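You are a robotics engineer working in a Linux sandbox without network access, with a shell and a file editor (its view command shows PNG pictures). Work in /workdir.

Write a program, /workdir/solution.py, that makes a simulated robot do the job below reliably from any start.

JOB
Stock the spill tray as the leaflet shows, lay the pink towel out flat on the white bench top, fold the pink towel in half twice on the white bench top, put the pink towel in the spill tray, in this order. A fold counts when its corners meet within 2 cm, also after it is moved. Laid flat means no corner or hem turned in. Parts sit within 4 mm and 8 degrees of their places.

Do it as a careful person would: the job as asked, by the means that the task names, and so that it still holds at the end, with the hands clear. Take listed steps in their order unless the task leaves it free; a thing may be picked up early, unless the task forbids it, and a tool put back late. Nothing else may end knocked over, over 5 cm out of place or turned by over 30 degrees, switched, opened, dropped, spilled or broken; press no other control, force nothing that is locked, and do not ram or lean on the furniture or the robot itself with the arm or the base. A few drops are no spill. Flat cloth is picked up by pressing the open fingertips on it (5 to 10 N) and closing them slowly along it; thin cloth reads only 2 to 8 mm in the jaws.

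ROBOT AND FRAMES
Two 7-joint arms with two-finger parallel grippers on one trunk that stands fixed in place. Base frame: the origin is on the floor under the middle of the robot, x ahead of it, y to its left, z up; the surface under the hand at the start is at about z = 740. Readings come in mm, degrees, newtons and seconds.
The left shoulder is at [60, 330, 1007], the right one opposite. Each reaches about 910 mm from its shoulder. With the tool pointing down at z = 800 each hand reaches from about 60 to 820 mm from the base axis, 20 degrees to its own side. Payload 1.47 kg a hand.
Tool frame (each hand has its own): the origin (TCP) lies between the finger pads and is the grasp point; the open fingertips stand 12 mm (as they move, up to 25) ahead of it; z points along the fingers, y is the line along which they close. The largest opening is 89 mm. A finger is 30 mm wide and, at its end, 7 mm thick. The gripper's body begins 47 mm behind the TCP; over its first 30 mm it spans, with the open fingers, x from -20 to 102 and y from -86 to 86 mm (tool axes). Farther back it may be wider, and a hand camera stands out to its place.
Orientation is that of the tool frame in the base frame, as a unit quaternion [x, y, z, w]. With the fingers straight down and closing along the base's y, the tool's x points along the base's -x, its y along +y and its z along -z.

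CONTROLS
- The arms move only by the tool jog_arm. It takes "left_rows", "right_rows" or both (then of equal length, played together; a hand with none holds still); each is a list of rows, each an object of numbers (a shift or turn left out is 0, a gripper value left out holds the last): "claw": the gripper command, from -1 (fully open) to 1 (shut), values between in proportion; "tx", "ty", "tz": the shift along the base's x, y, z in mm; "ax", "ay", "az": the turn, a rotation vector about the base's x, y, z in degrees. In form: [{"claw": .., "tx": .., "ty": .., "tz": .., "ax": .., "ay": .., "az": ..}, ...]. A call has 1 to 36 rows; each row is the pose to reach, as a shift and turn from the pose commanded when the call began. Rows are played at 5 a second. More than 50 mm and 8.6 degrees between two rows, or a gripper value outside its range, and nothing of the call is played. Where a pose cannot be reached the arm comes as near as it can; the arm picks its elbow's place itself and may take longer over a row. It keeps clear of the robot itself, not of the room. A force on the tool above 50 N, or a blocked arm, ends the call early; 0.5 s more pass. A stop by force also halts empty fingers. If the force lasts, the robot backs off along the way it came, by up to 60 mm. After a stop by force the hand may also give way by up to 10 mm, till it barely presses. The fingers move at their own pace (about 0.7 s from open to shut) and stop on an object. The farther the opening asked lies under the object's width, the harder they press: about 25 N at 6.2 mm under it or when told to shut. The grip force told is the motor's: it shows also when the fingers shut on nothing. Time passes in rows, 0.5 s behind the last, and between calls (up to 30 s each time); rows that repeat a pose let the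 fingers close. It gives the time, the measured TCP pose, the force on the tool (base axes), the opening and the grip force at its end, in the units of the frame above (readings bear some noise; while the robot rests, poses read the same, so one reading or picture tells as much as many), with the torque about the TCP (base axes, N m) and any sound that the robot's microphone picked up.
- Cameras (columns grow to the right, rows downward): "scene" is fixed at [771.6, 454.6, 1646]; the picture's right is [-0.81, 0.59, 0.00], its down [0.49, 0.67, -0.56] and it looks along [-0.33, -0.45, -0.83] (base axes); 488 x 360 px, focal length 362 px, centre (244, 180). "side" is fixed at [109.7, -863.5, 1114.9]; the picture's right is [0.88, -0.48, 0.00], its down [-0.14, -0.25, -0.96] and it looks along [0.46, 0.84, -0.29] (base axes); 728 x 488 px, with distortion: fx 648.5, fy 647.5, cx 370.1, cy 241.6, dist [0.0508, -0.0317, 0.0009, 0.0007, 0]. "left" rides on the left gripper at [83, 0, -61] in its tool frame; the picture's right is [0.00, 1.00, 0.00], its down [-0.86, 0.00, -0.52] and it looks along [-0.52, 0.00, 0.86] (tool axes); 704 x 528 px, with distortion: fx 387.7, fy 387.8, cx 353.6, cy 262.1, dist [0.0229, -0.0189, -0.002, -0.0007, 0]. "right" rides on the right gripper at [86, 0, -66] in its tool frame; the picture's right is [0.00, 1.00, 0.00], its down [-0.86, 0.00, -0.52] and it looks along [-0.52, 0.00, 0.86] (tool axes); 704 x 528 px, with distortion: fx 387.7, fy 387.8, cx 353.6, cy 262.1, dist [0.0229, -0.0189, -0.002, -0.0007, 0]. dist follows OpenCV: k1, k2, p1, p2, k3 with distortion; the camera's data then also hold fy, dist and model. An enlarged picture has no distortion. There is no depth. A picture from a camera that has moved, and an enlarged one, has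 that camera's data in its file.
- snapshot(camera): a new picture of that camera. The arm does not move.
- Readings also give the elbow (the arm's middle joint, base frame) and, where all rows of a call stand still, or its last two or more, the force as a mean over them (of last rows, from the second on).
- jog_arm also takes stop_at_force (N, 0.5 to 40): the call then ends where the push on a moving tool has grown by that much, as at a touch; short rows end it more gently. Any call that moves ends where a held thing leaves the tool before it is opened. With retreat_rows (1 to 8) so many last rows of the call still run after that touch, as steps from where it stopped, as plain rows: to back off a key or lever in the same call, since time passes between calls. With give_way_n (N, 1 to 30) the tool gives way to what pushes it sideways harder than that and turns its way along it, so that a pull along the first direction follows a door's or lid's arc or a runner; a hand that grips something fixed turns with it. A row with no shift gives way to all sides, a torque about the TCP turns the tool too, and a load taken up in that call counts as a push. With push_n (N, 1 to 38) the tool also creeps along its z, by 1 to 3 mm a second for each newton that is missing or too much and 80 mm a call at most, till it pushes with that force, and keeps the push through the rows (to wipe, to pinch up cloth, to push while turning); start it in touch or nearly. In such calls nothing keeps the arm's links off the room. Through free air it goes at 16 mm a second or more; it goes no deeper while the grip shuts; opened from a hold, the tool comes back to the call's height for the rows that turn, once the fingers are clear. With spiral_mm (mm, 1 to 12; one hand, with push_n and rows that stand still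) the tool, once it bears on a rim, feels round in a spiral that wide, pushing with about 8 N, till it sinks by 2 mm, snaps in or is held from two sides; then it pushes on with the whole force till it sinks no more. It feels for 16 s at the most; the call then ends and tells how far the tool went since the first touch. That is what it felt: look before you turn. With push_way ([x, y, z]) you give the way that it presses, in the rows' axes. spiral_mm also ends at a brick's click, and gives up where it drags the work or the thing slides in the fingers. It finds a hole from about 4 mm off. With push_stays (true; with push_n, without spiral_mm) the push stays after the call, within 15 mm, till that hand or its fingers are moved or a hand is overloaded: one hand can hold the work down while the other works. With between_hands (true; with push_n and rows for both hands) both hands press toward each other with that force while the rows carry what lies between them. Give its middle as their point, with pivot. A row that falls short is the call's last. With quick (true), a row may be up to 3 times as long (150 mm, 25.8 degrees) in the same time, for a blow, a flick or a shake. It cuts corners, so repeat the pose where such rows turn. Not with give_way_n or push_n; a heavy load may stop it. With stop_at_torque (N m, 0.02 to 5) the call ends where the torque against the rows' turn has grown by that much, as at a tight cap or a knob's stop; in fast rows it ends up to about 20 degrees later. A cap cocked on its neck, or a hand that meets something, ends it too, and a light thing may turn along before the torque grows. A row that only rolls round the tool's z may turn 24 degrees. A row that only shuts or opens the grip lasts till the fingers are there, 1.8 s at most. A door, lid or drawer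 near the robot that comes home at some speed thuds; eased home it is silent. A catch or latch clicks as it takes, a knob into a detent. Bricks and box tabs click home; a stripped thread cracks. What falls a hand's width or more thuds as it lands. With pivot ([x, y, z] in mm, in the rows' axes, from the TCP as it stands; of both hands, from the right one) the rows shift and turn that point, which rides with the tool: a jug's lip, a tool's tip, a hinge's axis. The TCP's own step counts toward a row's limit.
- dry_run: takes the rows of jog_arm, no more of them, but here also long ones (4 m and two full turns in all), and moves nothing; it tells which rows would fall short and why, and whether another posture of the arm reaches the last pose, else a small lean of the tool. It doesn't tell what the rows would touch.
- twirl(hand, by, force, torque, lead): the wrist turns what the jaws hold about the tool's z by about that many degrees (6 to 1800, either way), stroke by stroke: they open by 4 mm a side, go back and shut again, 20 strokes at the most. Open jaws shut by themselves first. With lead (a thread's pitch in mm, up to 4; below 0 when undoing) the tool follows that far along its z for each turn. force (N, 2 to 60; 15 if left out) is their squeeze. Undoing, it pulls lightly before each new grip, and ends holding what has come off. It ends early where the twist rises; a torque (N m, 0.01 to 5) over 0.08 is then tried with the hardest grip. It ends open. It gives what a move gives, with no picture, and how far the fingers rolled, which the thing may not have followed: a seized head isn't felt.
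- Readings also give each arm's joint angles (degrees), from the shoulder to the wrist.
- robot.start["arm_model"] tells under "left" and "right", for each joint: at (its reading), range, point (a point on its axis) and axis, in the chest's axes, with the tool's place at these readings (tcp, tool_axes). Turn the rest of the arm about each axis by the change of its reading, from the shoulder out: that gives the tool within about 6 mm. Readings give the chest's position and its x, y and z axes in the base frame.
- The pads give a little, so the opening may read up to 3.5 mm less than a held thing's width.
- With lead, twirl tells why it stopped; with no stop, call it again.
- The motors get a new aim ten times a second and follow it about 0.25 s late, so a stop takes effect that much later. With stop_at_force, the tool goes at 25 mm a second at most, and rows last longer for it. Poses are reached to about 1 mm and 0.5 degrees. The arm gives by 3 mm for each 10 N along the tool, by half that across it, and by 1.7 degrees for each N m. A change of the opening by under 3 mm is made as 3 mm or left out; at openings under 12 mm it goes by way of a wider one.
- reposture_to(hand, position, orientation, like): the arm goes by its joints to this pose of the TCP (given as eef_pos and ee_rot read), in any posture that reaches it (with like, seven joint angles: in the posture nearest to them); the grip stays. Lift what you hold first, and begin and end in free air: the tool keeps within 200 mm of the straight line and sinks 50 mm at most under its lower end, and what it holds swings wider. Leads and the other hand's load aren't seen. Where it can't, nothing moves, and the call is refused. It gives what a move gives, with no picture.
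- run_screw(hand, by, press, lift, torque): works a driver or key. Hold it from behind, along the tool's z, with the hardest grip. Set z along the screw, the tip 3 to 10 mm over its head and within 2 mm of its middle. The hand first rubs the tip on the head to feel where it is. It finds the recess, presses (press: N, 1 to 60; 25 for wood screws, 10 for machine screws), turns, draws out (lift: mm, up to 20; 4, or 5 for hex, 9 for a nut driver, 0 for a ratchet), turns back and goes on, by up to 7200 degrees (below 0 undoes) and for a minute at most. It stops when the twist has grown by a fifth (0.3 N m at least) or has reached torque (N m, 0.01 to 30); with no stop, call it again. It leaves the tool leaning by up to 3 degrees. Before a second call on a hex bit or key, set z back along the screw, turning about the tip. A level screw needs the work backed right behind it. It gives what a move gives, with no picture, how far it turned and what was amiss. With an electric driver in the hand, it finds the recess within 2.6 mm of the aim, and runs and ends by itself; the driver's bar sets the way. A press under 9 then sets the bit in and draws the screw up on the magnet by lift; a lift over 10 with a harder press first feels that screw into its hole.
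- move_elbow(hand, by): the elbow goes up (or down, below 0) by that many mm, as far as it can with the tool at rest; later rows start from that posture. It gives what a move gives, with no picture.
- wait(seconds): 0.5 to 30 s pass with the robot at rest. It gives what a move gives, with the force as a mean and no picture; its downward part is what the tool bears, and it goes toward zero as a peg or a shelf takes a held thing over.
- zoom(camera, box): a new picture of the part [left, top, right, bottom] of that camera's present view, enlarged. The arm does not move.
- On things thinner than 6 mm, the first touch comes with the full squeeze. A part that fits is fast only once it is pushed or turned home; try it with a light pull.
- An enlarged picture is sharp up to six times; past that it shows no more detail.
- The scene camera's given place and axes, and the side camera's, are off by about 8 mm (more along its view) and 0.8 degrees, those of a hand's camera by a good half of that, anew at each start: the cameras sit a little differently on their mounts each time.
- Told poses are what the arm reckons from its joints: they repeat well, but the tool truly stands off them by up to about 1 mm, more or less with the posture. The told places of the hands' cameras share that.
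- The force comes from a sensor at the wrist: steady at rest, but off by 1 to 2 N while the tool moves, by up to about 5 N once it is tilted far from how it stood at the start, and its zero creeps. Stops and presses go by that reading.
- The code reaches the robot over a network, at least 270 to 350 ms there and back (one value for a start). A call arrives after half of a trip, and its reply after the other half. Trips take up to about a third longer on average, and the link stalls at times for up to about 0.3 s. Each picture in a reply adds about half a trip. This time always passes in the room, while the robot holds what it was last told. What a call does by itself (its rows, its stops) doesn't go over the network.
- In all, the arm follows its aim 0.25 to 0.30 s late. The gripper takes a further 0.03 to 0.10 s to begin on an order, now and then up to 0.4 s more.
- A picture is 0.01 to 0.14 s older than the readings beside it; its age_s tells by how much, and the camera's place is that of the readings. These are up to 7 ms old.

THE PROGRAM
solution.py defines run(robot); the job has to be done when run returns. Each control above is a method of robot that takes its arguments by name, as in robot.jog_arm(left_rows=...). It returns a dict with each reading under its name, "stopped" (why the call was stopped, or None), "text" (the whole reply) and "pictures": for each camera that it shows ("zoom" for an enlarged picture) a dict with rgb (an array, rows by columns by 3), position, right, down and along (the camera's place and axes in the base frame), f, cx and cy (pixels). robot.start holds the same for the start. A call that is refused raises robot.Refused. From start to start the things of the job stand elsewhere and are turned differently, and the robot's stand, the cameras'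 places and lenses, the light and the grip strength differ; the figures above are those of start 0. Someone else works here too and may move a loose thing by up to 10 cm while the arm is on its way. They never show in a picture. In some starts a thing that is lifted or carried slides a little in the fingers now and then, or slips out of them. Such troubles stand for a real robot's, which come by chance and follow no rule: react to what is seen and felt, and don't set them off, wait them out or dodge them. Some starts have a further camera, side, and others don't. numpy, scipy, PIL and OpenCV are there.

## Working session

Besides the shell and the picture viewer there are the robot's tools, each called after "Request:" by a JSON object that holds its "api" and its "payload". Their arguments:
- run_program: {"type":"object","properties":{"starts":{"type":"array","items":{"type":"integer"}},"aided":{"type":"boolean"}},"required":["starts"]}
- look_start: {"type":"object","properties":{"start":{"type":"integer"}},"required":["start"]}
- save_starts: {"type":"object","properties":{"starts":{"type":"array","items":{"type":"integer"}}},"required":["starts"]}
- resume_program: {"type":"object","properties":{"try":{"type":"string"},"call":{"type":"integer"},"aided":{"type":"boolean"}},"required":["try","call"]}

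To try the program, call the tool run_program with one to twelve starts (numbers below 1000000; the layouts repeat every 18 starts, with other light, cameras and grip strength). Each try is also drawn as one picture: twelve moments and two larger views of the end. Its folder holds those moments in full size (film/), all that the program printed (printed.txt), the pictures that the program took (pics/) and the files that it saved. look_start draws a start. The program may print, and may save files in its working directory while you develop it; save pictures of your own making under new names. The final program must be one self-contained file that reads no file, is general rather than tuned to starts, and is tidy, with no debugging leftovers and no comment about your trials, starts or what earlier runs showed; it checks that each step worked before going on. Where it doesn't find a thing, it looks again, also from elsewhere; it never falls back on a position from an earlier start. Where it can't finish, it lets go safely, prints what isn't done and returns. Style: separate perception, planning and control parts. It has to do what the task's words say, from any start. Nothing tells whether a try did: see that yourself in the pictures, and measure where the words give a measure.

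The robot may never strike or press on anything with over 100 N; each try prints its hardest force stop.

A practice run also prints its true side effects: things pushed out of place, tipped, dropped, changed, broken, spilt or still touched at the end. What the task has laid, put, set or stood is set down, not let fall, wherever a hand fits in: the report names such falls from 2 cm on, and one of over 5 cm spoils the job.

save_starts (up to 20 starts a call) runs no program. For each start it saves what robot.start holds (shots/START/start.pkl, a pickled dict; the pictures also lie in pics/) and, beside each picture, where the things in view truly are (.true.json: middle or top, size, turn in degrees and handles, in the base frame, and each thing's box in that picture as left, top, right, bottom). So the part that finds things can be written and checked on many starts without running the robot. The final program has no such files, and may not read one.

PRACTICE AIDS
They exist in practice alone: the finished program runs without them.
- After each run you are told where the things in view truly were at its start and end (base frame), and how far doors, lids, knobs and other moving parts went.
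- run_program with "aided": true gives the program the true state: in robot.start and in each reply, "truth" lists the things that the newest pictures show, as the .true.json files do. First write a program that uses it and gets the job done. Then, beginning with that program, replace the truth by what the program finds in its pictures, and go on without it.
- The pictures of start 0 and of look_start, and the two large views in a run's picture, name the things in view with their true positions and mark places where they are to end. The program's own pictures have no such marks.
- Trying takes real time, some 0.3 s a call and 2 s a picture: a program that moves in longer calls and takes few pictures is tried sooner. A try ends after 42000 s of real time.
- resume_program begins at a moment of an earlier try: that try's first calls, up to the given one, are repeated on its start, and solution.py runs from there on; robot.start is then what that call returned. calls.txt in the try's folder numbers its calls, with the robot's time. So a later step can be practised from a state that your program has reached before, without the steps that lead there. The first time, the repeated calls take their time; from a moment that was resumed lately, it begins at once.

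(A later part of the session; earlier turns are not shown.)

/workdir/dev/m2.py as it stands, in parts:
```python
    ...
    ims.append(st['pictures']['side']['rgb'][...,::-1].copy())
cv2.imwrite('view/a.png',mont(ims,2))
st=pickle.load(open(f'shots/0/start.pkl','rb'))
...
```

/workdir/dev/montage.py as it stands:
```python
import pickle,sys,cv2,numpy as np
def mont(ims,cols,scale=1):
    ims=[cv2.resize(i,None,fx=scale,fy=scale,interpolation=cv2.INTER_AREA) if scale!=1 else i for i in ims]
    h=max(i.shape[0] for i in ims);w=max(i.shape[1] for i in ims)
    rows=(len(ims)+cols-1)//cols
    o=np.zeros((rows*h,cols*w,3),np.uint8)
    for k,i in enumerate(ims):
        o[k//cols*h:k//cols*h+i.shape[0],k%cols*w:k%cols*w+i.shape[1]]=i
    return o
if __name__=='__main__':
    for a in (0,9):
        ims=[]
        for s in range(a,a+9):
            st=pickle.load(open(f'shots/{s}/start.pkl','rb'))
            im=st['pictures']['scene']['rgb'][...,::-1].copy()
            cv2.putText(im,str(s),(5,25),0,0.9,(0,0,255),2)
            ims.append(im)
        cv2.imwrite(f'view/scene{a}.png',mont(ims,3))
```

View /workdir/view/b.png

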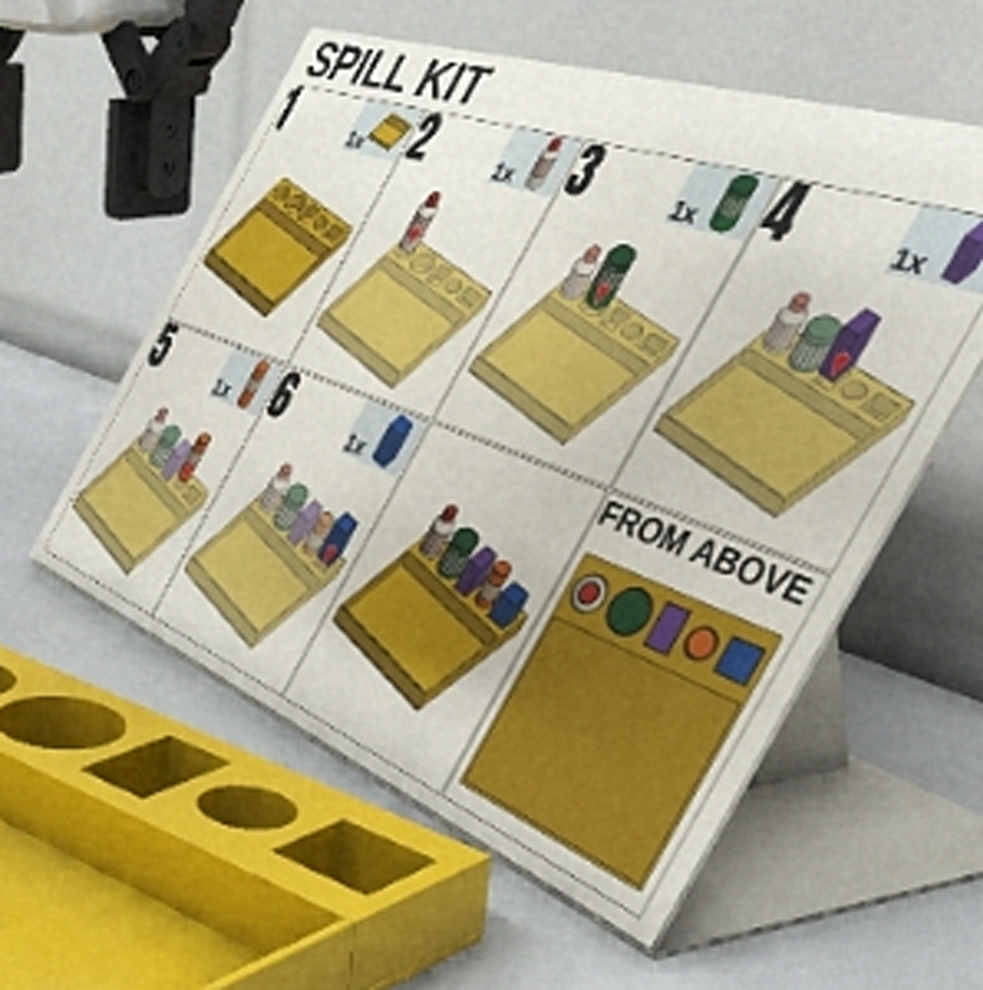

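```bash
cd /workdir; cat > solution.py <<'E'
import time, os, numpy as np
def run(robot):
    print(os.getcwd(), os.listdir('.'))
    print([a for a in dir(robot) if not a.startswith('_')])
    print(robot.start.keys())
    t=time.time()
    r=robot.jog_arm(left_rows=[{'tz':20},{'tz':40}])
    print(time.time()-t, r.keys(), r['text'], list(r['pictures']))
    t=time.time()
    r=robot.snapshot(camera='left')
    print(time.time()-t, r.keys(), r['text'], list(r['pictures']))
    print(r.get('truth'))
    t=time.time()
    r=robot.zoom(camera='left',box=[150,0,500,260])
    print(time.time()-t, r.keys(), r['text'], {k:{a:(b if a!='rgb' else b.shape) for a,b in p.items()} for k,p in r['pictures'].items()})
    t=time.time()
    r=robot.dry_run(left_rows=[{'tx':300,'tz':-200},{'tx':400,'tz':-200},{'ty':-500,'tz':-200},{'ty':-600,'tz':-200,'az':170}])
    print(time.time()-t, r)
    t=time.time()
    r=robot.jog_arm(left_rows=[{'tz':0}]*30)
    print(time.time()-t, r['text'])
    t=time.time()
    r=robot.wait(seconds=5)
    print(time.time()-t, r['text'])
    t=time.time()
    r=robot.zoom(camera='side',box=[430,100,728,410])
    print(time.time()-t, r['text'])
E
```

```text
(no output)
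```

Request:
{"api": "run_program", "payload": {"starts": [0], "aided": true}}

```text
start 0: the program ran to its end; ended at 16 s after 7 calls; force stops 0; side effects: none; picture: runs/002_start0/film.png
truly, at the start (base frame, mm): spill tray middle [490.0, -303.0, 756.0], turned -81.0 degrees; disinfectant bottle middle [702.0, 285.0, 796.0], turned -88.0 degrees; absorbent shaker middle [304.0, 374.0, 785.0], turned -3.0 degrees; glove pack middle [615.0, 338.0, 782.0], turned 157.0 degrees; waste bag roll middle [610.0, 0.0, 787.0], turned -9.0 degrees; wipe pack middle [514.0, 270.0, 777.0], turned 22.0 degrees; pink towel middle [468.0, 81.0, 760.0], its own corners [[483.0, 97.0, 743.0], [551.0, -11.0, 743.0], [387.0, -33.0, 743.0], [435.0, 246.0, 743.0]], 34% lying open; white bench top top [628.0, -30.0, 740.0], turned -90.0 degrees; spill tray top [456.0, -308.0, 744.0], turned -81.0 degrees; leaflet middle [799.0, -242.0, 873.0], turned -96.0 degrees
truly, at the end (base frame, mm): spill tray middle [490.0, -303.0, 756.0], turned -81.0 degrees; disinfectant bottle middle [702.0, 285.0, 796.0], turned -88.0 degrees; absorbent shaker middle [304.0, 374.0, 785.0], turned -3.0 degrees; glove pack middle [615.0, 338.0, 782.0], turned 157.0 degrees; waste bag roll middle [610.0, 0.0, 787.0], turned -9.0 degrees; wipe pack middle [514.0, 270.0, 777.0], turned 22.0 degrees; pink towel middle [468.0, 81.0, 760.0], its own corners [[483.0, 97.0, 743.0], [551.0, -11.0, 743.0], [387.0, -33.0, 743.0], [435.0, 246.0, 743.0]], 34% lying open; white bench top top [628.0, -30.0, 740.0], turned -90.0 degrees; spill tray top [456.0, -308.0, 744.0], turned -81.0 degrees; leaflet middle [799.0, -242.0, 873.0], turned -96.0 degrees
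oot_top_z': [740.0, 835.0]}, {'name': 'wipe pack', 'centre': [514.0, 270.0, 777.0], 'size': [36.0, 36.0, 75.0], 'yaw': 22.0, 'tilt': 0, 'foot_top_z': [740.0, 815.0]}, {'name': 'pink towel', 'centre': [468.0, 81.0, 760.0], 'corners': [[551.0, -11.0, 743.0], [489.0, 207.0, 761.0], [427.0, 237.0, 747.0], [387.0, -33.0, 743.0]], 'top_z': 799.0, 'own_corners': [[483.0, 97.0, 743.0], [551.0, -11.0, 743.0], [387.0, -33.0, 743.0], [435.0, 246.0, 743.0]], 'lies_open': 0.34}, {'name': 'white bench top', 'top': [628.0, -30.0, 740.0], 'size': [1380.0, 700.0], 'yaw': -90.0}, {'name': 'spill tray', 'top': [456.0, -308.0, 744.0], 'size': [240.0, 191.0], 'yaw': -81.0}, {'name': 'leaflet', 'centre': [799.0, -242.0, 873.0], 'size': [420.0, 193.0, 265.0], 'yaw': -96.0, 'tilt': 0, 'foot_top_z': [740.0, 1005.0]}], 'pictures': {}}
3.312497854232788 time: 9.4
left_eef_pos: [446.9, 120.1, 1066.6]
left_ee_rot: [0.0, 1.0, 0.0, 0.0]
left_ft_force: [-0.1, 0.0, -0.2]
left_mean force: [-0.06, -0.02, 0.02]
left_torque: [0.0, -0.02, -0.01]
left_opening: 88.9
left_gripper_force: 0.1
left_joint angles: [51.6, -8.2, -21.4, 108.9, -3.0, 78.8, -149.0]
left_elbow: [79.0, 337.1, 1304.0]
right_eef_pos: [565.5, -252.5, 992.2]
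right_ee_rot: [0.0, 1.0, 0.0, 0.0]
right_ft_force: [0.1, -0.1, 0.1]
right_mean force: [0.03, -0.03, -0.03]
right_torque: [0.01, 0.01, -0.01]
right_opening: 88.9
right_gripper_force: 0.1
right_joint angles: [-60.8, 35.9, 88.0, 102.1, -36.7, 79.0, -145.3]
right_elbow: [190.0, -456.1, 1243.0]
left joints allow a turn about the tool's z of: [20.0, -320.0]
chest position: [0.1, 0.2, 1006.9]
chest axes: [[1.0, 0.0, 0.0], [0.0, 1.0, 0.0], [0.0, 0.0, 1.0]]
2.899005651473999 time: 15.3
left_eef_pos: [446.9, 120.1, 1066.6]
left_ee_rot: [0.0, 1.0, 0.0, 0.0]
left_ft_force: [-0.1, 0.1, -0.1]
left_mean force: [-0.07, -0.07, 0.0]
left_torque: [-0.01, -0.01, -0.01]
left_opening: 88.9
left_gripper_force: 0.2
left_joint angles: [51.6, -8.2, -21.4, 108.9, -3.0, 78.8, -149.0]
left_elbow: [79.0, 337.1, 1304.0]
right_eef_pos: [565.5, -252.5, 992.2]
right_ee_rot: [0.0, 1.0, 0.0, 0.0]
right_ft_force: [-0.1, -0.1, 0.1]
right_mean force: [0.05, -0.02, -0.04]
right_torque: [0.0, -0.02, -0.02]
right_opening: 88.9
right_gripper_force: 0.1
right_joint angles: [-60.8, 35.9, 88.0, 102.1, -36.7, 79.0, -145.3]
right_elbow: [190.0, -456.1, 1243.0]
chest position: [0.1, 0.2, 1006.9]
chest axes: [[1.0, 0.0, 0.0], [0.0, 1.0, 0.0], [0.0, 0.0, 1.0]]
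0.9136502742767334 1.57 times; it has an f, cx and cy of its own
```

```bash
cd /workdir; ls -R runs | head -50; cat runs/002_start0/calls.txt; cut -c1-900 runs/002_start0/printed.txt | head -90
```

```text
runs:
002_start0

runs/002_start0:
calls.txt
film
film.png
pics
printed.txt
solution.py

runs/002_start0/film:
00_0s.png
01_0s.png
02_9s.png
03_9s.png
04_9s.png
05_9s.png
06_15s.png
07_15s.png
08_15s.png
09_15s.png
10_16s.png
11_16s.png

runs/002_start0/pics:
000_left.json
000_left.png
000_right.json
000_right.png
000_scene.json
000_scene.png
000_side.json
000_side.png
002_left.json
002_left.png
003_zoom.json
003_zoom.png
009_zoom.json
009_zoom.png
1 1.2 s jog_arm
2 1.5 s snapshot
3 2.0 s zoom
4 2.5 s dry_run
5 9.4 s jog_arm
6 15.3 s wait
7 15.6 s zoom
/workdir/runs/002_start0 ['.link', 'solution.py', 'printed.txt', 'pics']
['Refused', 'start']
dict_keys(['stopped', 'text', 'time', 'left_eef_pos', 'left_ee_rot', 'left_ft_force', 'left_torque', 'left_opening', 'left_gripper_force', 'left_joint angles', 'left_elbow', 'right_eef_pos', 'right_ee_rot', 'right_ft_force', 'right_torque', 'right_opening', 'right_gripper_force', 'right_joint angles', 'right_elbow', 'chest position', 'chest axes', 'truth', 'pictures', 'arm_model'])
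0.718127965927124 dict_keys(['stopped', 'text', 'time', 'left_eef_pos', 'left_ee_rot', 'left_ft_force', 'left_torque', 'left_opening', 'left_gripper_force', 'left_joint angles', 'left_elbow', 'right_eef_pos', 'right_ee_rot', 'right_ft_force', 'right_torque', 'right_opening', 'right_gripper_force', 'right_joint angles', 'right_elbow', "left joints allow a turn about the tool's z of", 'chest position', 'chest axes', 'truth', 'pictures']) time: 1.2
left_eef_pos: [446.9, 120.0, 1066.7]
left_ee_rot: [0.0, 1.0, 0.0, 0.0]
left_ft_force: [-0.1, -0.2, 0.3]
left_torque: [0.01, -0.01, 0.0]
left_opening: 88.9
left_gripper_force: 0.0
left_joint angles: [51.6, -8.3, -21.3, 108.9, -3.1, 78.8, -149.0]
left_elbow: [79.0, 337.1, 1304.0]
right_eef_pos: [565.6, -252.6, 992.1]
right_ee_rot: [0.0, 1.0, 0.0, 0.0]
right_ft_force: [0.0, 0.0, 0.0]
right_torque: [0.0, 0.0, -0.01]
right_opening: 88.9
right_gripper_force: 0.1
right_joint angles: [-60.8, 35.9, 87.9, 102.1, -36.7, 79.0, -145.3]
right_elbow: [190.0, -456.1, 1243.0]
left joints allow a turn about the tool's z of: [20.0, -320.0]
chest position: [0.1, 0.2, 1006.9]
chest axes: [[1.0, 0.0, 0.0], [0.0, 1.0, 0.0], [0.0, 0.0, 1.0]] []
0.9458456039428711 dict_keys(['stopped', 'text', 'taken', 'truth', 'pictures']) taken ['left']
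[{'name': 'spill tray', 'centre': [490.0, -303.0, 756.0], 'size': [250.0, 270.0, 32.0], 'yaw': -81.0, 'tilt': 0, 'foot_top_z': [740.0, 772.0]}, {'name': 'disinfectant bottle', 'centre': [702.0, 285.0, 796.0], 'size': [40.0, 40.0, 112.0], 'yaw': -88.0, 'tilt': 0, 'foot_top_z': [740.0, 852.0]}, {'name': 'absorbent shaker', 'centre': [304.0, 374.0, 785.0], 'size': [49.0, 49.0, 90.0], 'yaw': -3.0, 'tilt': 0, 'foot_top_z': [740.0, 830.0]}, {'name': 'glove pack', 'centre': [615.0, 338.0, 782.0], 'size': [28.0, 46.0, 85.0], 'yaw': 157.0, 'tilt': 0, 'foot_top_z': [740.0, 825.0]}, {'name': 'waste bag roll', 'centre': [610.0, 0.0, 787.0], 'size': [32.0, 32.0, 95.0], 'yaw': -9.0, 'tilt': 0, 'foot_top_z': [740.0, 835.0]}, {'name': 'wipe pack', 'centre': [514.0, 270.0, 777.0], 'size': [36.0, 36.0, 75.0], 'yaw': 22.0, 'tilt': 0, 'foot_top_z': [740.0, 815.0]}, {'name': 'pink towel', 'centre': [468.0, 8
0.8041224479675293 dict_keys(['stopped', 'text', '2.02 times; it has an f, cx and cy of its own', 'truth', 'pictures']) 2.02 times; it has an f, cx and cy of its own {'zoom': {'position': array([ 363.3,  121.1, 1127.1]), 'right': array([-1.e-04,  1.e+00,  1.e-03]), 'down': array([ 8.56e-01, -4.00e-04,  5.17e-01]), 'along': array([ 0.517 ,  0.0009, -0.856 ]), 'f': 783.1, 'cx': 408.8, 'cy': 526.1, 'age_s': 0.026, 'rgb': (525, 704, 3)}}
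0.815969705581665 {'stopped': None, 'text': 'left hand would fall short: row 2, 3, 4 (row 2: the arm is stretched; short by 102.0 mm and 0.0 degrees; no clear posture reaches the last pose from here)', 'left hand would fall short': 'row 2, 3, 4 (row 2: the arm is stretched; short by 102.0 mm and 0.0 degrees; no clear posture reaches the last pose from here)', 'truth': [{'name': 'spill tray', 'centre': [490.0, -303.0, 756.0], 'size': [250.0, 270.0, 32.0], 'yaw': -81.0, 'tilt': 0, 'foot_top_z': [740.0, 772.0]}, {'name': 'disinfectant bottle', 'centre': [702.0, 285.0, 796.0], 'size': [40.0, 40.0, 112.0], 'yaw': -88.0, 'tilt': 0, 'foot_top_z': [740.0, 852.0]}, {'name': 'absorbent shaker', 'centre': [304.0, 374.0, 785.0], 'size': [49.0, 49.0, 90.0], 'yaw': -3.0, 'tilt': 0, 'foot_top_z': [740.0, 830.0]}, {'name': 'glove pack', 'centre': [615.0, 338.0, 782.0], 'size': [28.0, 46.0, 85.0], 'yaw':
3.312497854232788 time: 9.4
left_eef_pos: [446.9, 120.1, 1066.6]
left_ee_rot: [0.0, 1.0, 0.0, 0.0]
left_ft_force: [-0.1, 0.0, -0.2]
left_mean force: [-0.06, -0.02, 0.02]
left_torque: [0.0, -0.02, -0.01]
left_opening: 88.9
left_gripper_force: 0.1
left_joint angles: [51.6, -8.2, -21.4, 108.9, -3.0, 78.8, -149.0]
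left_elbow: [79.0, 337.1, 1304.0]
right_eef_pos: [565.5, -252.5, 992.2]
right_ee_rot: [0.0, 1.0, 0.0, 0.0]
right_ft_force: [0.1, -0.1, 0.1]
right_mean force: [0.03, -0.03, -0.03]
right_torque: [0.01, 0.01, -0.01]
right_opening: 88.9
right_gripper_force: 0.1
right_joint angles: [-60.8, 35.9, 88.0, 102.1, -36.7, 79.0, -145.3]
right_elbow: [190.0, -456.1, 1243.0]
left joints allow a turn about the tool's z of: [20.0, -320.0]
chest position: [0.1, 0.2, 1006.9]
chest axes: [[1.0, 0.0, 0.0], [0.0, 1.0, 0.0], [0.0, 0.0, 1.0]]
2.899005651473999 time: 15.3
left_eef_pos: [446.9, 120.1, 1066.6]
left_ee_rot: [0.0, 1.0, 0.0, 0.0]
left_ft_force: [-0.1, 0.1, -0.1]
left_mean force: [-0.07, -0.07, 0.0]
left_torque: [-0.01, -0.01, -0.01]
left_opening: 88.9
left_gripper_force: 0.2
left_joint angles: [51.6, -8.2, -21.4, 108.9, -3.0, 78.8, -149.0]
left_elbow: [79.0, 337.1, 1304.0]
right_eef_pos: [565.5, -252.5, 992.2]
right_ee_rot: [0.0, 1.0, 0.0, 0.0]
right_ft_force: [-0.1, -0.1, 0.1]
right_mean force: [0.05, -0.02, -0.04]
right_torque: [0.0, -0.02, -0.02]
right_opening: 88.9
right_gripper_force: 0.1
right_joint angles: [-60.8, 35.9, 88.0, 102.1, -36.7, 79.0, -145.3]
right_elbow: [190.0, -456.1, 1243.0]
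chest position: [0.1, 0.2, 1006.9]
chest axes: [[1.0, 0.0, 0.0], [0.0, 1.0, 0.0], [0.0, 0.0, 1.0]]
0.9136502742767334 1.57 times; it has an f, cx and cy of its own
```

```bash
mkdir -p /workdir/src; cd /workdir; cat > src/a_geometry.py <<'E'
"""Stock the spill tray, spread the pink towel, fold it twice and put it in the tray.

Parts: geometry, perception, planning, control, and the job that ties them together.
Units are mm, degrees and newtons, in the robot's base frame.
"""
import itertools
from dataclasses import dataclass, field, replace

import cv2
import numpy as np
from scipy import ndimage
from scipy.optimize import least_squares, minimize
from scipy.spatial.transform import Rotation

# ======================================================================================
# Geometry
# ======================================================================================

BENCH_Z = 740.0
HANDS = ("left", "right")
SIDE = {"left": 1.0, "right": -1.0}
OTHER = {"left": "right", "right": "left"}
FINGERS_DOWN = np.diag([-1.0, 1.0, -1.0])
UP = np.array([0.0, 0.0, 1.0])


class Trouble(Exception):
    """A step could not be done."""


def heading(degrees):
    return np.array([np.cos(np.radians(degrees)), np.sin(np.radians(degrees))])


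def bearing(vector):
    return float(np.degrees(np.arctan2(vector[1], vector[0])))


def wrap(angle, period=360.0):
    return (angle + period / 2) % period - period / 2


def norm(vector):
    return float(np.linalg.norm(vector))


def unit(vector):
    return np.asarray(vector, float) / max(norm(vector), 1e-9)


def across(vector):
    return np.array([-vector[1], vector[0]])


def turn2(degrees):
    c, s = heading(degrees)
    return np.array([[c, -s], [s, c]])


def turn3(rotvec_degrees):
    return Rotation.from_rotvec(np.radians(rotvec_degrees)).as_matrix()


def at_height(xy, z):
    """Plane points, one or many, raised to the height z."""
    xy = np.asarray(xy, float)[..., :2]
    return np.concatenate([xy, np.broadcast_to(np.asarray(z, float)[..., None], xy.shape[:-1] + (1,))], -1)


def rectangle(size, centre=(0.0, 0.0)):
    return np.array([[-1, -1], [1, -1], [1, 1], [-1, 1]]) * np.asarray(size, float) / 2 + centre


def circle(diameter, centre=(0.0, 0.0), count=32):
    return heading(np.arange(count) * 360.0 / count).T * diameter / 2 + centre


def outside_by(polygon, points):
    """Signed distance of plane points from a convex, anticlockwise polygon (below 0 inside)."""
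    points = np.atleast_2d(points)[:, :2]
    edges = np.roll(polygon, -1, 0) - polygon
    offsets = points[:, None] - polygon[None]
    share = np.clip((offsets * edges).sum(-1) / np.maximum((edges ** 2).sum(-1), 1e-9), 0, 1)
    distance = np.linalg.norm(offsets - share[..., None] * edges, axis=-1).min(1)
    inside = (edges[:, 0] * offsets[..., 1] - edges[:, 1] * offsets[..., 0] >= 0).all(1)
    return np.where(inside, -distance, distance)


@dataclass(frozen=True)
class Place:
    """Where a thing stands on the bench."""
    xy: np.ndarray
    yaw: float = 0.0

    def to_base(self, local):
        local = np.asarray(local, float)
        return np.concatenate([local[..., :2] @ turn2(self.yaw).T + self.xy, local[..., 2:]], -1)

    def to_local(self, points):
        points = np.asarray(points, float)
        return np.concatenate([(points[..., :2] - self.xy) @ turn2(self.yaw), points[..., 2:]], -1)


@dataclass(frozen=True)
class Pose:
    """A hand's pose.

    yaw is the way its camera faces, counted without wrapping as the wrist winds up; lean is
    the level direction that the fingers are swung toward, its length being the angle.
    """
    pos: np.ndarray
    yaw: float
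    lean: np.ndarray = field(default_factory=lambda: np.zeros(2))

    @property
    def axes(self):
        return turn3([self.lean[1], -self.lean[0], 0.0]) @ turn3(self.yaw * UP) @ FINGERS_DOWN

    @staticmethod
    def from_axes(pos, axes, near_yaw):
        fingers = axes[:, 2]
        lean = unit(fingers[:2]) * np.degrees(np.arctan2(norm(fingers[:2]), -fingers[2]))
        yaw = bearing(-(turn3([-lean[1], lean[0], 0.0]) @ axes)[:, 0])
        return Pose(np.array(pos, float), near_yaw + wrap(yaw - near_yaw), lean)

    def shifted(self, shift):
        return replace(self, pos=self.pos + np.append(shift, [0.0] * (3 - len(shift))))

    def at_z(self, z):
        return replace(self, pos=at_height(self.pos, z))

    def toward(self, other, share):
        return Pose(self.pos + share * (other.pos - self.pos), self.yaw + share * (other.yaw - self.yaw),
                    self.lean + share * (other.lean - self.lean))

    def to_base(self, local):
        return np.asarray(local, float) @ self.axes.T + self.pos

    def to_local(self, points):
        return (np.asarray(points, float) - self.pos) @ self.axes


class View:
    """A picture with its camera model. mount is the camera's error: a turn and a shift in its own axes."""

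    def __init__(self, picture, mount=None, hand_pose=None):
        self.rgb = np.ascontiguousarray(picture["rgb"], np.uint8)
        self.hand_pose = hand_pose
        self.told_axes = Rotation.from_matrix(
            np.array([picture["right"], picture["down"], picture["along"]], float).T).as_matrix()
        self.told_position = np.array(picture["position"], float)
        self.matrix = np.array([[picture["f"], 0, picture["cx"] - 0.5],
                                [0, picture.get("fy", picture["f"]), picture["cy"] - 0.5], [0, 0, 1.0]])
        self.distortion = np.array(picture.get("dist", np.zeros(5)), float)
        self.set_mount(np.zeros(6) if mount is None else mount)

    def set_mount(self, mount):
        self.axes = self.told_axes @ turn3(mount[:3])
        self.position = self.told_position + self.told_axes @ mount[3:]

    def project(self, points):
        """Pixels of base points; points behind or far beside the camera land far outside the picture."""
        local = (np.asarray(points, float) - self.position) @ self.axes
        depth = np.maximum(local[..., 2], 1e-3)
        x, y = np.clip(local[..., 0] / depth, -20, 20), np.clip(local[..., 1] / depth, -20, 20)
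        k1, k2, p1, p2, k3 = self.distortion
        r2 = np.minimum(x * x + y * y, 2.0)
        radial = 1 + r2 * (k1 + r2 * (k2 + r2 * k3))
        u = x * radial + 2 * p1 * x * y + p2 * (r2 + 2 * x * x)
        v = y * radial + 2 * p2 * x * y + p1 * (r2 + 2 * y * y)
        return np.stack([u, v], -1) * np.diag(self.matrix)[:2] + self.matrix[:2, 2]

    def rays(self, pixels):
        pixels = np.asarray(pixels, float)
        flat = cv2.undistortPoints(pixels.reshape(-1, 1, 2), self.matrix, self.distortion).reshape(pixels.shape)
        return at_height(flat, 1.0) @ self.axes.T

    def on_level(self, pixels, z):
        """Where the rays through these pixels meet the height z."""
        rays = self.rays(pixels)
        return self.position + rays * ((z - self.position[2]) / np.minimum(rays[..., 2:], -1e-6))

    def shows(self, pixels, margin=2.0):
        rows, columns = self.rgb.shape[:2]
        return ((pixels[..., 0] >= margin) & (pixels[..., 0] <= columns - 1 - margin)
                & (pixels[..., 1] >= margin) & (pixels[..., 1] <= rows - 1 - margin))

    def pixel_size(self, point):
        """Millimetres that one pixel covers at this point."""
        return float((np.asarray(point) - self.position) @ self.axes[:, 2]) / self.matrix[0, 0]


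def sample(image, pixels):
    """Image values between pixels, for an array of pixel places of shape (a, b, 2)."""
    return cv2.remap(image, pixels.astype(np.float32), None, cv2.INTER_LINEAR, borderMode=cv2.BORDER_CONSTANT)

E
cat > src/m_control.py <<'E'

# ======================================================================================
# Control
# ======================================================================================

FULL_OPENING = 89.0
ROWS_PER_SECOND = 5.0
ROWS_PER_CALL = 36
TURN_PER_ROW = 8.2
TURN_PER_CALL = 170.0


def claw_for(opening):
    return float(np.clip(1 - 2 * opening / FULL_OPENING, -1, 1))


class Rig:
    """The robot's arms, grippers and cameras, in terms of poses and views."""

    def __init__(self, robot):
        self.robot = robot
        self.reading = robot.start
        self.mounts = {camera: np.zeros(6) for camera in robot.start["pictures"]}

    def call(self, control, **arguments):
        reply = getattr(self.robot, control)(**arguments)
        if "left_eef_pos" in reply:
            self.reading = reply
        return reply

    def pose(self, hand):
        pos = np.array(self.reading[f"{hand}_eef_pos"], float)
        axes = Rotation.from_quat(self.reading[f"{hand}_ee_rot"]).as_matrix()
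        forearm = bearing(pos - self.reading[f"{hand}_elbow"])
        wound = forearm + SIDE[hand] * (self.reading[f"{hand}_joint angles"][6] + 180.0)
        return Pose.from_axes(pos, axes, wound)

    def opening(self, hand):
        return self.reading[f"{hand}_opening"]

    def force(self, hand):
        return np.array(self.reading.get(f"{hand}_mean force", self.reading[f"{hand}_ft_force"]), float)

    def look(self, camera, box=None):
        if box is None:
            picture = self.call("snapshot", camera=camera)["pictures"][camera]
        else:
            picture = self.call("zoom", camera=camera, box=[int(v) for v in box])["pictures"]["zoom"]
        return View(picture, self.mounts[camera], self.pose(camera) if camera in HANDS else None)

    @staticmethod
    def row(start, pose, opening=None):
        turn = np.degrees(Rotation.from_matrix(pose.axes @ start.axes.T).as_rotvec())
        row = dict(zip(("tx", "ty", "tz", "ax", "ay", "az"), map(float, np.append(pose.pos - start.pos, turn))))
        if opening is not None:
            row["claw"] = claw_for(opening)
        return row

    def follow(self, paths, speed=220.0, openings=None, **options):
        """Take one or both hands through their waypoints, in step. Returns why it stopped early, or None."""
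        openings = openings or {}
        last = {hand: self.pose(hand) for hand in paths}
        steps = []
        for waypoints in zip(*paths.values()):
            goal = dict(zip(paths, waypoints))
            count = int(np.ceil(max(max(norm(goal[h].pos - last[h].pos) * ROWS_PER_SECOND / speed,
                                        turn_between(last[h], goal[h]) / TURN_PER_ROW, 1.0) for h in paths)))
            steps += [{h: last[h].toward(goal[h], (k + 1) / count) for h in paths} for k in range(count)]
            last = goal
        while steps:
            start = {hand: self.pose(hand) for hand in paths}
            count = 1
            while count < min(len(steps), ROWS_PER_CALL) and all(
                    turn_between(start[h], steps[count][h]) < TURN_PER_CALL for h in paths):
                count += 1
            rows = {f"{h}_rows": [self.row(start[h], step[h], openings.get(h)) for step in steps[:count]]
                    for h in paths}
            stopped = self.call("jog_arm", **rows, **options)["stopped"]
            if stopped:
                return stopped
            steps = steps[count:]
        return None

    def move(self, hand, *waypoints, opening=None, **options):
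        return self.follow({hand: waypoints}, openings={hand: opening}, **options)


def turn_between(first, second):
    return float(np.hypot(second.yaw - first.yaw, norm(second.lean - first.lean)))

E
cat > dev/build.sh <<'E'
#!/bin/bash
# usage: build.sh [extra dev files]
cd /workdir; cat src/*.py "$@" > solution.py; python3 -m py_compile solution.py && wc -l solution.py
E
chmod +x dev/build.sh
cat > dev/x_gather.py <<'E'
import pickle
SH={'left':np.array([60,330.]),'right':np.array([60,-330.])}
def truth(rig,T):
    for t in rig.last.get('truth',[]):
        if 'centre' in t: T[t['name']]=t
def run(robot):
    rig=Rig(robot); T={}; data=[]
    for t in robot.start['truth']:
        if 'centre' in t: T[t['name']]=t
    def snap(hand,tag,box=None):
        r=rig.call('snapshot',camera=hand) if box is None else rig.call('zoom',camera=hand,box=box)
        data.append(dict(tag=tag,cam=hand,pic=list(r['pictures'].values())[0],truth=r['truth'],reading={k:v for k,v in rig.reading.items() if k not in('pictures','truth')}))
    def go(hand,*p):
        s=rig.move(hand,*p); q=rig.pose(hand)
        print(hand,'goal',p[-1].pos.round(),round(p[-1].yaw),'err',(q.pos-p[-1].pos).round(1),round(q.yaw-p[-1].yaw,1),s,rig.reading[hand+'_joint angles'],rig.reading[hand+'_elbow'])
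    def lookpose(P,h,yaw):
        return Pose(at_height(np.array(P[:2])-(0.32*h-85)*heading(yaw),P[2]+h-63),yaw)
    rig.follow({h:[rig.pose(h).at_z(1100)] for h in HANDS})
    go('left',Pose(np.array([380,450,1100.]),90))
    c=np.array(T['spill tray']['centre']); c[2]=772
    az=bearing(c[:2]-SH['right'])
    for dy,h in((-30,380),(-120,340),(-210,380),(-300,340)):
        go('right',lookpose(c,h,az+dy)); snap('right','tray')
    snap('right','trayzoom',[150,0,550,300])
    go('right',Pose(np.array([380,-480,1100.]),-90))
    snap('scene','scene')
    p=np.array([c[0]-40,c[1]+300,1100.]); p[1]=max(p[1],-100)
    for dy in(-25,20):
        go('left',Pose(p,270+dy)); snap('left','tray')
    tw=np.array(T['pink towel']['centre'])
    go('left',lookpose(tw,380,180)); snap('left','towel'); snap('left','towelzoom',[180,40,530,300])
    go('left',lookpose([500,250,790],420,180)); snap('left','items')
    go('left',lookpose([520,250,790],420,20)); snap('left','items')
    for n in('disinfectant bottle','absorbent shaker','glove pack','waste bag roll','wipe pack'):
        if n not in T: continue
        c=np.array(T[n]['centre']); az=bearing(c[:2]-SH['left'])
        if norm(c[:2]-SH['left'])>680: continue
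        go('left',Pose(at_height(c,T[n]['foot_top_z'][1]+120),az+40)); snap('left',n)
    pickle.dump(data,open('data.pkl','wb'))
E
dev/build.sh dev/x_gather.py
```

```text
325 solution.py
```

Request:
{"api": "run_program", "payload": {"starts": [0,4,8], "aided": true}}

```text
start 0: the program ran to its end; ended at 64 s after 35 calls; force stops 0; side effects: none; picture: runs/003_start0/film.png
truly, at the start (base frame, mm): spill tray middle [490.0, -303.0, 756.0], turned -81.0 degrees; disinfectant bottle middle [702.0, 285.0, 796.0], turned -88.0 degrees; absorbent shaker middle [304.0, 374.0, 785.0], turned -3.0 degrees; glove pack middle [615.0, 338.0, 782.0], turned 157.0 degrees; waste bag roll middle [610.0, 0.0, 787.0], turned -9.0 degrees; wipe pack middle [514.0, 270.0, 777.0], turned 22.0 degrees; pink towel middle [468.0, 81.0, 760.0], its own corners [[483.0, 97.0, 743.0], [551.0, -11.0, 743.0], [387.0, -33.0, 743.0], [435.0, 246.0, 743.0]], 34% lying open; white bench top top [628.0, -30.0, 740.0], turned -90.0 degrees; spill tray top [456.0, -308.0, 744.0], turned -81.0 degrees; leaflet middle [799.0, -242.0, 873.0], turned -96.0 degrees
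truly, at the end (base frame, mm): spill tray middle [490.0, -303.0, 756.0], turned -81.0 degrees; disinfectant bottle middle [702.0, 285.0, 796.0], turned -88.0 degrees; absorbent shaker middle [304.0, 374.0, 785.0], turned -3.0 degrees; glove pack middle [615.0, 338.0, 782.0], turned 157.0 degrees; waste bag roll middle [610.0, 0.0, 787.0], turned -9.0 degrees; wipe pack middle [514.0, 270.0, 777.0], turned 22.0 degrees; pink towel middle [468.0, 81.0, 760.0], its own corners [[483.0, 97.0, 743.0], [551.0, -11.0, 743.0], [387.0, -33.0, 743.0], [435.0, 246.0, 743.0]], 34% lying open; white bench top top [628.0, -30.0, 740.0], turned -90.0 degrees; spill tray top [456.0, -308.0, 744.0], turned -81.0 degrees
left goal [ 380.  450. 1100.] 90 err [0.2 0.3 0.5] -0.0 None [21.0, -31.6, -29.9, 119.5, -15.2, 88.5, -94.7] [-38.1, 396.0, 1280.0]
right goal [ 457. -287. 1089.] -26 err [0.3 0.  0.1] -0.1 None [-97.6, 34.9, 124.7, 111.1, -28.5, 90.5, -121.2] [84.0, -477.0, 1264.0]
right goal [ 501. -282. 1049.] -116 err [-0.2 -0.4 -0.8] 0.0 None [-110.6, 14.2, 123.3, 111.3, -12.0, 76.8, -47.3] [85.9, -387.1, 1298.2]
right goal [ 523. -319. 1089.] -206 err [0.8 0.5 0.4] -0.1 None [-117.8, 5.9, 122.6, 100.2, -5.3, 82.7, 32.1] [98.1, -351.9, 1301.1]
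right goal [ 479. -324. 1049.] -296 err [-0.6  0.3  0.2] -0.1 None [-132.9, 15.9, 139.4, 115.5, -10.5, 77.0, 126.5] [55.9, -384.0, 1299.8]
right goal [ 380. -480. 1100.] -90 err [ 0.  -0.1 -0.2] 0.1 None [-107.1, 65.4, 132.4, 113.0, -47.4, 114.1, -65.3] [22.8, -581.9, 1161.1]
left goal [ 450.   -3. 1100.] 245 err [ 0.4 -0.2  0.3] 0.5 None [19.2, 7.9, 23.7, 86.4, -3.5, 86.2, 108.4] [135.9, 280.9, 1291.2]
left goal [ 450.   -3. 1100.] 290 err [-0.7  0.  -0.6] -0.3 None [21.6, 7.8, 20.8, 86.3, -2.6, 86.3, 152.1] [135.0, 280.0, 1291.2]
left goal [ 505.   81. 1077.] 180 err [-0.3  0.6  0.6] -0.1 None [10.2, 6.4, 20.4, 91.5, -2.2, 82.4, 30.7] [137.0, 297.0, 1293.0]
left goal [ 549.  250. 1147.] 180 err [ 0.3 -0.1 -0.4] 0.0 None [-0.8, 6.3, 11.0, 80.0, -1.0, 93.8, 10.1] [142.9, 321.0, 1293.0]
left goal [ 474.  233. 1147.] 20 err [-0.2 -0.2 -0.5] -0.1 None [2.8, -8.6, 9.0, 96.6, 1.8, 91.8, -148.4] [67.2, 321.1, 1304.3]
left goal [702. 285. 972.] 36 err [0.2 0.3 2.1] 0.0 None [0.7, 36.6, 5.3, 64.6, -3.2, 78.9, -138.4] [277.0, 322.2, 1211.0]
left goal [304. 374. 950.] 50 err [-0.8 -0.5 -1.2] 0.2 None [-8.5, -46.5, -1.5, 157.6, -1.0, 68.8, -138.8] [-114.9, 305.0, 1246.9]
left goal [615. 338. 945.] 41 err [ 1.8 -0.3  0.9] 0.0 None [-2.2, 17.8, 1.7, 97.5, -0.9, 65.1, -139.4] [200.0, 334.0, 1270.0]
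left goal [610.   0. 955.] 9 err [-0.3  1.7 -1. ] -0.1 None [20.5, 36.4, 15.9, 69.5, -9.8, 75.3, -135.1] [256.0, 241.0, 1212.9]
left goal [514. 270. 935.] 32 err [ 0.1 -2.8 -0.9] -0.1 None [0.0, -0.4, 7.8, 123.1, 0.0, 56.9, -139.7] [110.0, 322.9, 1299.9]

start 4: the program ran to its end; ended at 56 s after 35 calls; force stops 0; side effects: none; picture: runs/003_start4/film.png
truly, at the start (base frame, mm): spill tray middle [388.0, -199.0, 756.0], turned -179.0 degrees; disinfectant bottle middle [307.0, 213.0, 796.0], turned -99.0 degrees; absorbent shaker middle [555.0, 251.0, 785.0], turned 101.0 degrees; glove pack middle [404.0, 327.0, 782.0], turned 59.0 degrees; waste bag roll middle [578.0, 158.0, 787.0], turned -79.0 degrees; wipe pack middle [603.0, 422.0, 777.0], turned 69.0 degrees; pink towel middle [388.0, 94.0, 758.0], its own corners [[414.0, 114.0, 743.0], [454.0, -22.0, 743.0], [296.0, -16.0, 743.0], [369.0, 263.0, 743.0]], 38% lying open; white bench top top [578.0, -30.0, 740.0], turned -90.0 degrees; spill tray top [388.0, -164.0, 744.0], turned -179.0 degrees; leaflet middle [737.0, -85.0, 873.0], turned -92.0 degrees
truly, at the end (base frame, mm): spill tray middle [388.0, -199.0, 756.0], turned -179.0 degrees; disinfectant bottle middle [307.0, 213.0, 796.0], turned -99.0 degrees; absorbent shaker middle [555.0, 251.0, 785.0], turned 101.0 degrees; glove pack middle [404.0, 327.0, 782.0], turned 59.0 degrees; waste bag roll middle [578.0, 158.0, 787.0], turned -79.0 degrees; wipe pack middle [603.0, 422.0, 777.0], turned 69.0 degrees; pink towel middle [388.0, 94.0, 758.0], its own corners [[414.0, 114.0, 743.0], [454.0, -22.0, 743.0], [296.0, -16.0, 743.0], [369.0, 263.0, 743.0]], 38% lying open; white bench top top [578.0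, -30.0, 740.0], turned -90.0 degrees; spill tray top [388.0, -164.0, 744.0], turned -179.0 degrees; reagent jar cap middle [848.0, 580.0, 837.0], turned -75.0 degrees; reagent jar middle [848.0, 580.0, 791.0], turned -75.0 degrees
left goal [ 380.  450. 1100.] 90 err [-0.3  0.9  0.4] 0.0 None [10.6, -28.9, -23.0, 119.6, -10.9, 87.5, -99.3] [-34.1, 367.8, 1287.0]
right goal [ 352. -194. 1089.] -8 err [0.2 0.2 0.1] 0.1 None [76.2, -40.0, -34.3, 124.0, -21.5, 90.3, -123.5] [51.9, -488.0, 1259.0]
right goal [ 391. -175. 1049.] -98 err [-0.2 -0.3  0.7] -0.2 None [56.2, -25.0, -25.5, 125.0, -10.6, 78.0, -46.6] [33.9, -410.1, 1292.9]
right goal [ 424. -204. 1089.] -188 err [0.3 0.1 0. ] -0.0 None [39.2, -19.2, -16.4, 115.5, -5.6, 82.5, 32.6] [32.0, -371.9, 1299.9]
right goal [ 385. -223. 1049.] -278 err [-0.2 -0.5 -0.2] 0.0 None [22.8, -26.9, -3.7, 129.0, -1.6, 77.9, 118.0] [-18.0, -366.0, 1292.0]
right goal [ 380. -480. 1100.] -90 err [ 1.   0.3 -0.2] 0.2 None [60.2, -53.8, -49.1, 114.7, -38.7, 103.4, -74.8] [-12.9, -537.0, 1207.9]
left goal [ 348.  101. 1100.] 245 err [-0.2  0.4  0. ] 0.1 None [-14.4, -29.3, 39.4, 115.0, 17.9, 88.8, 85.8] [-36.0, 271.1, 1282.1]
left goal [ 348.  101. 1100.] 290 err [ 0.2 -0.6  0.3] -0.0 None [-24.6, -34.3, 45.0, 114.7, 23.4, 90.8, 125.2] [-47.1, 239.9, 1269.9]
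left goal [ 425.   94. 1075.] 180 err [ 0.4  0.  -0.5] -0.3 None [-8.6, -11.0, 37.3, 108.4, 6.9, 80.6, 26.7] [50.2, 296.1, 1302.9]
left goal [ 549.  250. 1147.] 180 err [-0.1  0.1  0.4] 0.5 None [-15.7, 6.5, 27.5, 80.2, -3.1, 93.7, 11.9] [143.2, 328.1, 1293.1]
left goal [ 474.  233. 1147.] 20 err [-0.4  0.1 -0.7] -0.2 None [-16.9, -9.9, 26.5, 96.8, 4.2, 91.7, -150.8] [62.9, 306.1, 1304.0]
left goal [307. 213. 972.] 15 err [-0.2 -0.5  0.4] 0.1 None [-4.8, -45.0, 24.7, 149.9, 17.8, 73.2, -157.3] [-110.9, 294.0, 1248.1]
left goal [555. 251. 950.] 31 err [ 0.1  0.8 -0.3] -0.1 None [-19.3, 7.8, 29.5, 111.6, -3.8, 61.5, -137.3] [149.1, 334.0, 1290.8]
left goal [404. 327. 945.] 40 err [ 0.  -0.2  0.5] 0.2 None [-24.0, -25.1, 22.5, 143.0, 10.8, 60.9, -149.1] [-5.1, 278.8, 1293.1]
left goal [578. 158. 955.] 22 err [ 0.2  0.  -0.6] -0.1 None [-12.4, 17.8, 35.0, 99.9, -11.1, 65.7, -132.5] [193.9, 328.9, 1272.9]
left goal [603. 422. 935.] 50 err [-0.1 -0.1  0. ] -0.2 None [-28.7, 18.1, 21.6, 100.6, -7.2, 62.9, -135.4] [190.0, 379.2, 1270.0]

start 8: the program ran to its end; ended at 65 s after 34 calls; force stops 0; side effects: none; picture: runs/003_start8/film.png
truly, at the start (base frame, mm): spill tray middle [554.0, -505.0, 756.0], turned -27.0 degrees; disinfectant bottle middle [822.0, 118.0, 796.0], turned 69.0 degrees; absorbent shaker middle [655.0, 259.0, 785.0], turned 141.0 degrees; glove pack middle [398.0, 232.0, 782.0], turned 106.0 degrees; waste bag roll middle [607.0, 342.0, 787.0], turned 57.0 degrees; wipe pack middle [687.0, 168.0, 777.0], turned 147.0 degrees; pink towel middle [465.0, -22.0, 759.0], its own corners [[483.0, -9.0, 743.0], [546.0, -127.0, 743.0], [380.0, -135.0, 743.0], [472.0, 124.0, 743.0]], 36% lying open; white bench top top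 [678.0, -130.0, 740.0], turned -90.0 degrees; spill tray top [538.0, -536.0, 744.0], turned -27.0 degrees
truly, at the end (base frame, mm): spill tray middle [554.0, -505.0, 756.0], turned -27.0 degrees; disinfectant bottle middle [822.0, 118.0, 796.0], turned 69.0 degrees; absorbent shaker middle [655.0, 259.0, 785.0], turned 141.0 degrees; glove pack middle [398.0, 232.0, 782.0], turned 106.0 degrees; waste bag roll middle [607.0, 342.0, 787.0], turned 57.0 degrees; wipe pack middle [687.0, 168.0, 777.0], turned 147.0 degrees; pink towel middle [465.0, -22.0, 759.0], its own corners [[483.0, -9.0, 743.0], [546.0, -127.0, 743.0], [380.0, -135.0, 743.0], [472.0, 124.0, 743.0]], 36% lying open; white bench top top [678.0, -130.0, 740.0], turned -90.0 degrees; spill tray top [538.0, -536.0, 744.0], turned -27.0 degrees; leaflet middle [870.0, -170.0, 873.0], turned -92.0 degrees; reagent jar cap middle [948.0, 480.0, 837.0], turned -75.0 degrees; reagent jar middle [948.0, 480.0, 791.0], turned -75.0 degrees
left goal [ 380.  450. 1100.] 90 err [-0.3 -0.6 -0.5] -0.2 None [40.1, -39.4, -40.5, 118.9, -24.5, 92.6, -84.9] [-37.0, 456.0, 1258.8]
right goal [ 530. -477. 1089.] -50 err [-0.4 -0.8 -0.5] -0.0 None [87.8, -21.0, -90.5, 92.9, -21.2, 87.0, -132.1] [107.9, -438.0, 1280.1]
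right goal [ 572. -490. 1049.] -140 err [0.7 0.  0.9] 0.0 None [112.6, -20.3, -118.9, 88.5, -17.6, 81.6, -45.8] [151.0, -427.9, 1272.9]
right goal [ 578. -533. 1089.] -230 err [-0.1  1.3 -0.4] -0.3 None [124.9, -21.5, -135.1, 75.4, -14.9, 89.1, 37.8] [172.1, -425.0, 1266.2]
right goal [ 536. -520. 1049.] -320 err [-0.3 -0.5  0. ] 0.1 None [121.5, -8.4, -140.3, 95.5, -5.3, 78.2, 121.4] [132.1, -383.0, 1291.0]
right goal [ 380. -480. 1100.] -90 err [ 0.1 -0.2  0.2] 0.2 None [121.3, 27.2, -154.8, 118.1, 11.3, 86.7, -126.8] [32.2, -240.0, 1288.9]
left goal [ 514. -100. 1100.] 245 err [0.7 0.7 0.8] 0.3 None [46.1, 42.9, -7.8, 32.6, 5.4, 104.7, 107.0] [230.0, 164.1, 1186.0]
left goal [ 514. -100. 1100.] 290 err [ 0.2 -0.7 -0.9] -0.4 None [48.2, 42.6, -13.3, 33.9, 9.3, 104.1, 150.1] [225.9, 162.0, 1188.0]
left goal [ 502.  -22. 1076.] 180 err [-0.3  0.1  1.1] -0.3 None [38.4, 18.1, 0.1, 75.8, 0.1, 86.0, 38.3] [170.0, 242.0, 1268.9]
left goal [ 549.  250. 1147.] 180 err [ 0.   0.  -0.5] 0.3 None [19.3, 6.4, -10.9, 79.8, 1.0, 94.1, 8.8] [142.3, 312.1, 1292.1]
left goal [ 474.  233. 1147.] 20 err [ 0.1 -0.3  0.5] -0.3 None [22.1, -8.4, -7.9, 96.2, -1.1, 92.1, -146.0] [70.9, 332.8, 1303.9]
left goal [655. 259. 950.] 33 err [0.  0.5 0. ] 0.3 None [18.5, 26.7, -15.1, 84.9, 7.2, 69.4, -144.0] [231.8, 287.2, 1245.9]
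left goal [398. 232. 945.] 24 err [-0.7  0.2  0.6] -0.0 None [25.4, -22.2, -8.5, 142.3, -3.8, 59.4, -136.8] [6.8, 363.8, 1298.0]
left goal [607. 342. 955.] 41 err [ 0.1 -0.9 -1.3] -0.1 None [14.9, 16.5, -18.3, 99.1, 5.6, 65.9, -143.8] [191.1, 312.1, 1274.0]
left goal [687. 168. 935.] 26 err [0.2 0.2 0.4] 0.3 None [21.7, 38.3, -11.3, 68.8, 7.1, 73.5, -143.4] [270.0, 257.2, 1205.1]
```

```bash
cd /workdir; cat > dev/m3.py <<'E'
import sys;sys.path.insert(0,'dev')
from montage import *
d=pickle.load(open(sys.argv[1]+'/data.pkl','rb'))
idx=[int(a) for a in sys.argv[4:]] or range(len(d))
ims=[]
for i in idx:
    im=d[i]['pic']['rgb'][...,::-1].copy(); cv2.putText(im,f"{i} {d[i]['tag']}",(5,25),0,0.8,(0,0,255),2); ims.append(im)
cv2.imwrite('view/a.png',mont(ims,int(sys.argv[2]),float(sys.argv[3])))
E
python3 dev/m3.py runs/003_start0 4 0.6
```

```text
(no output)
```

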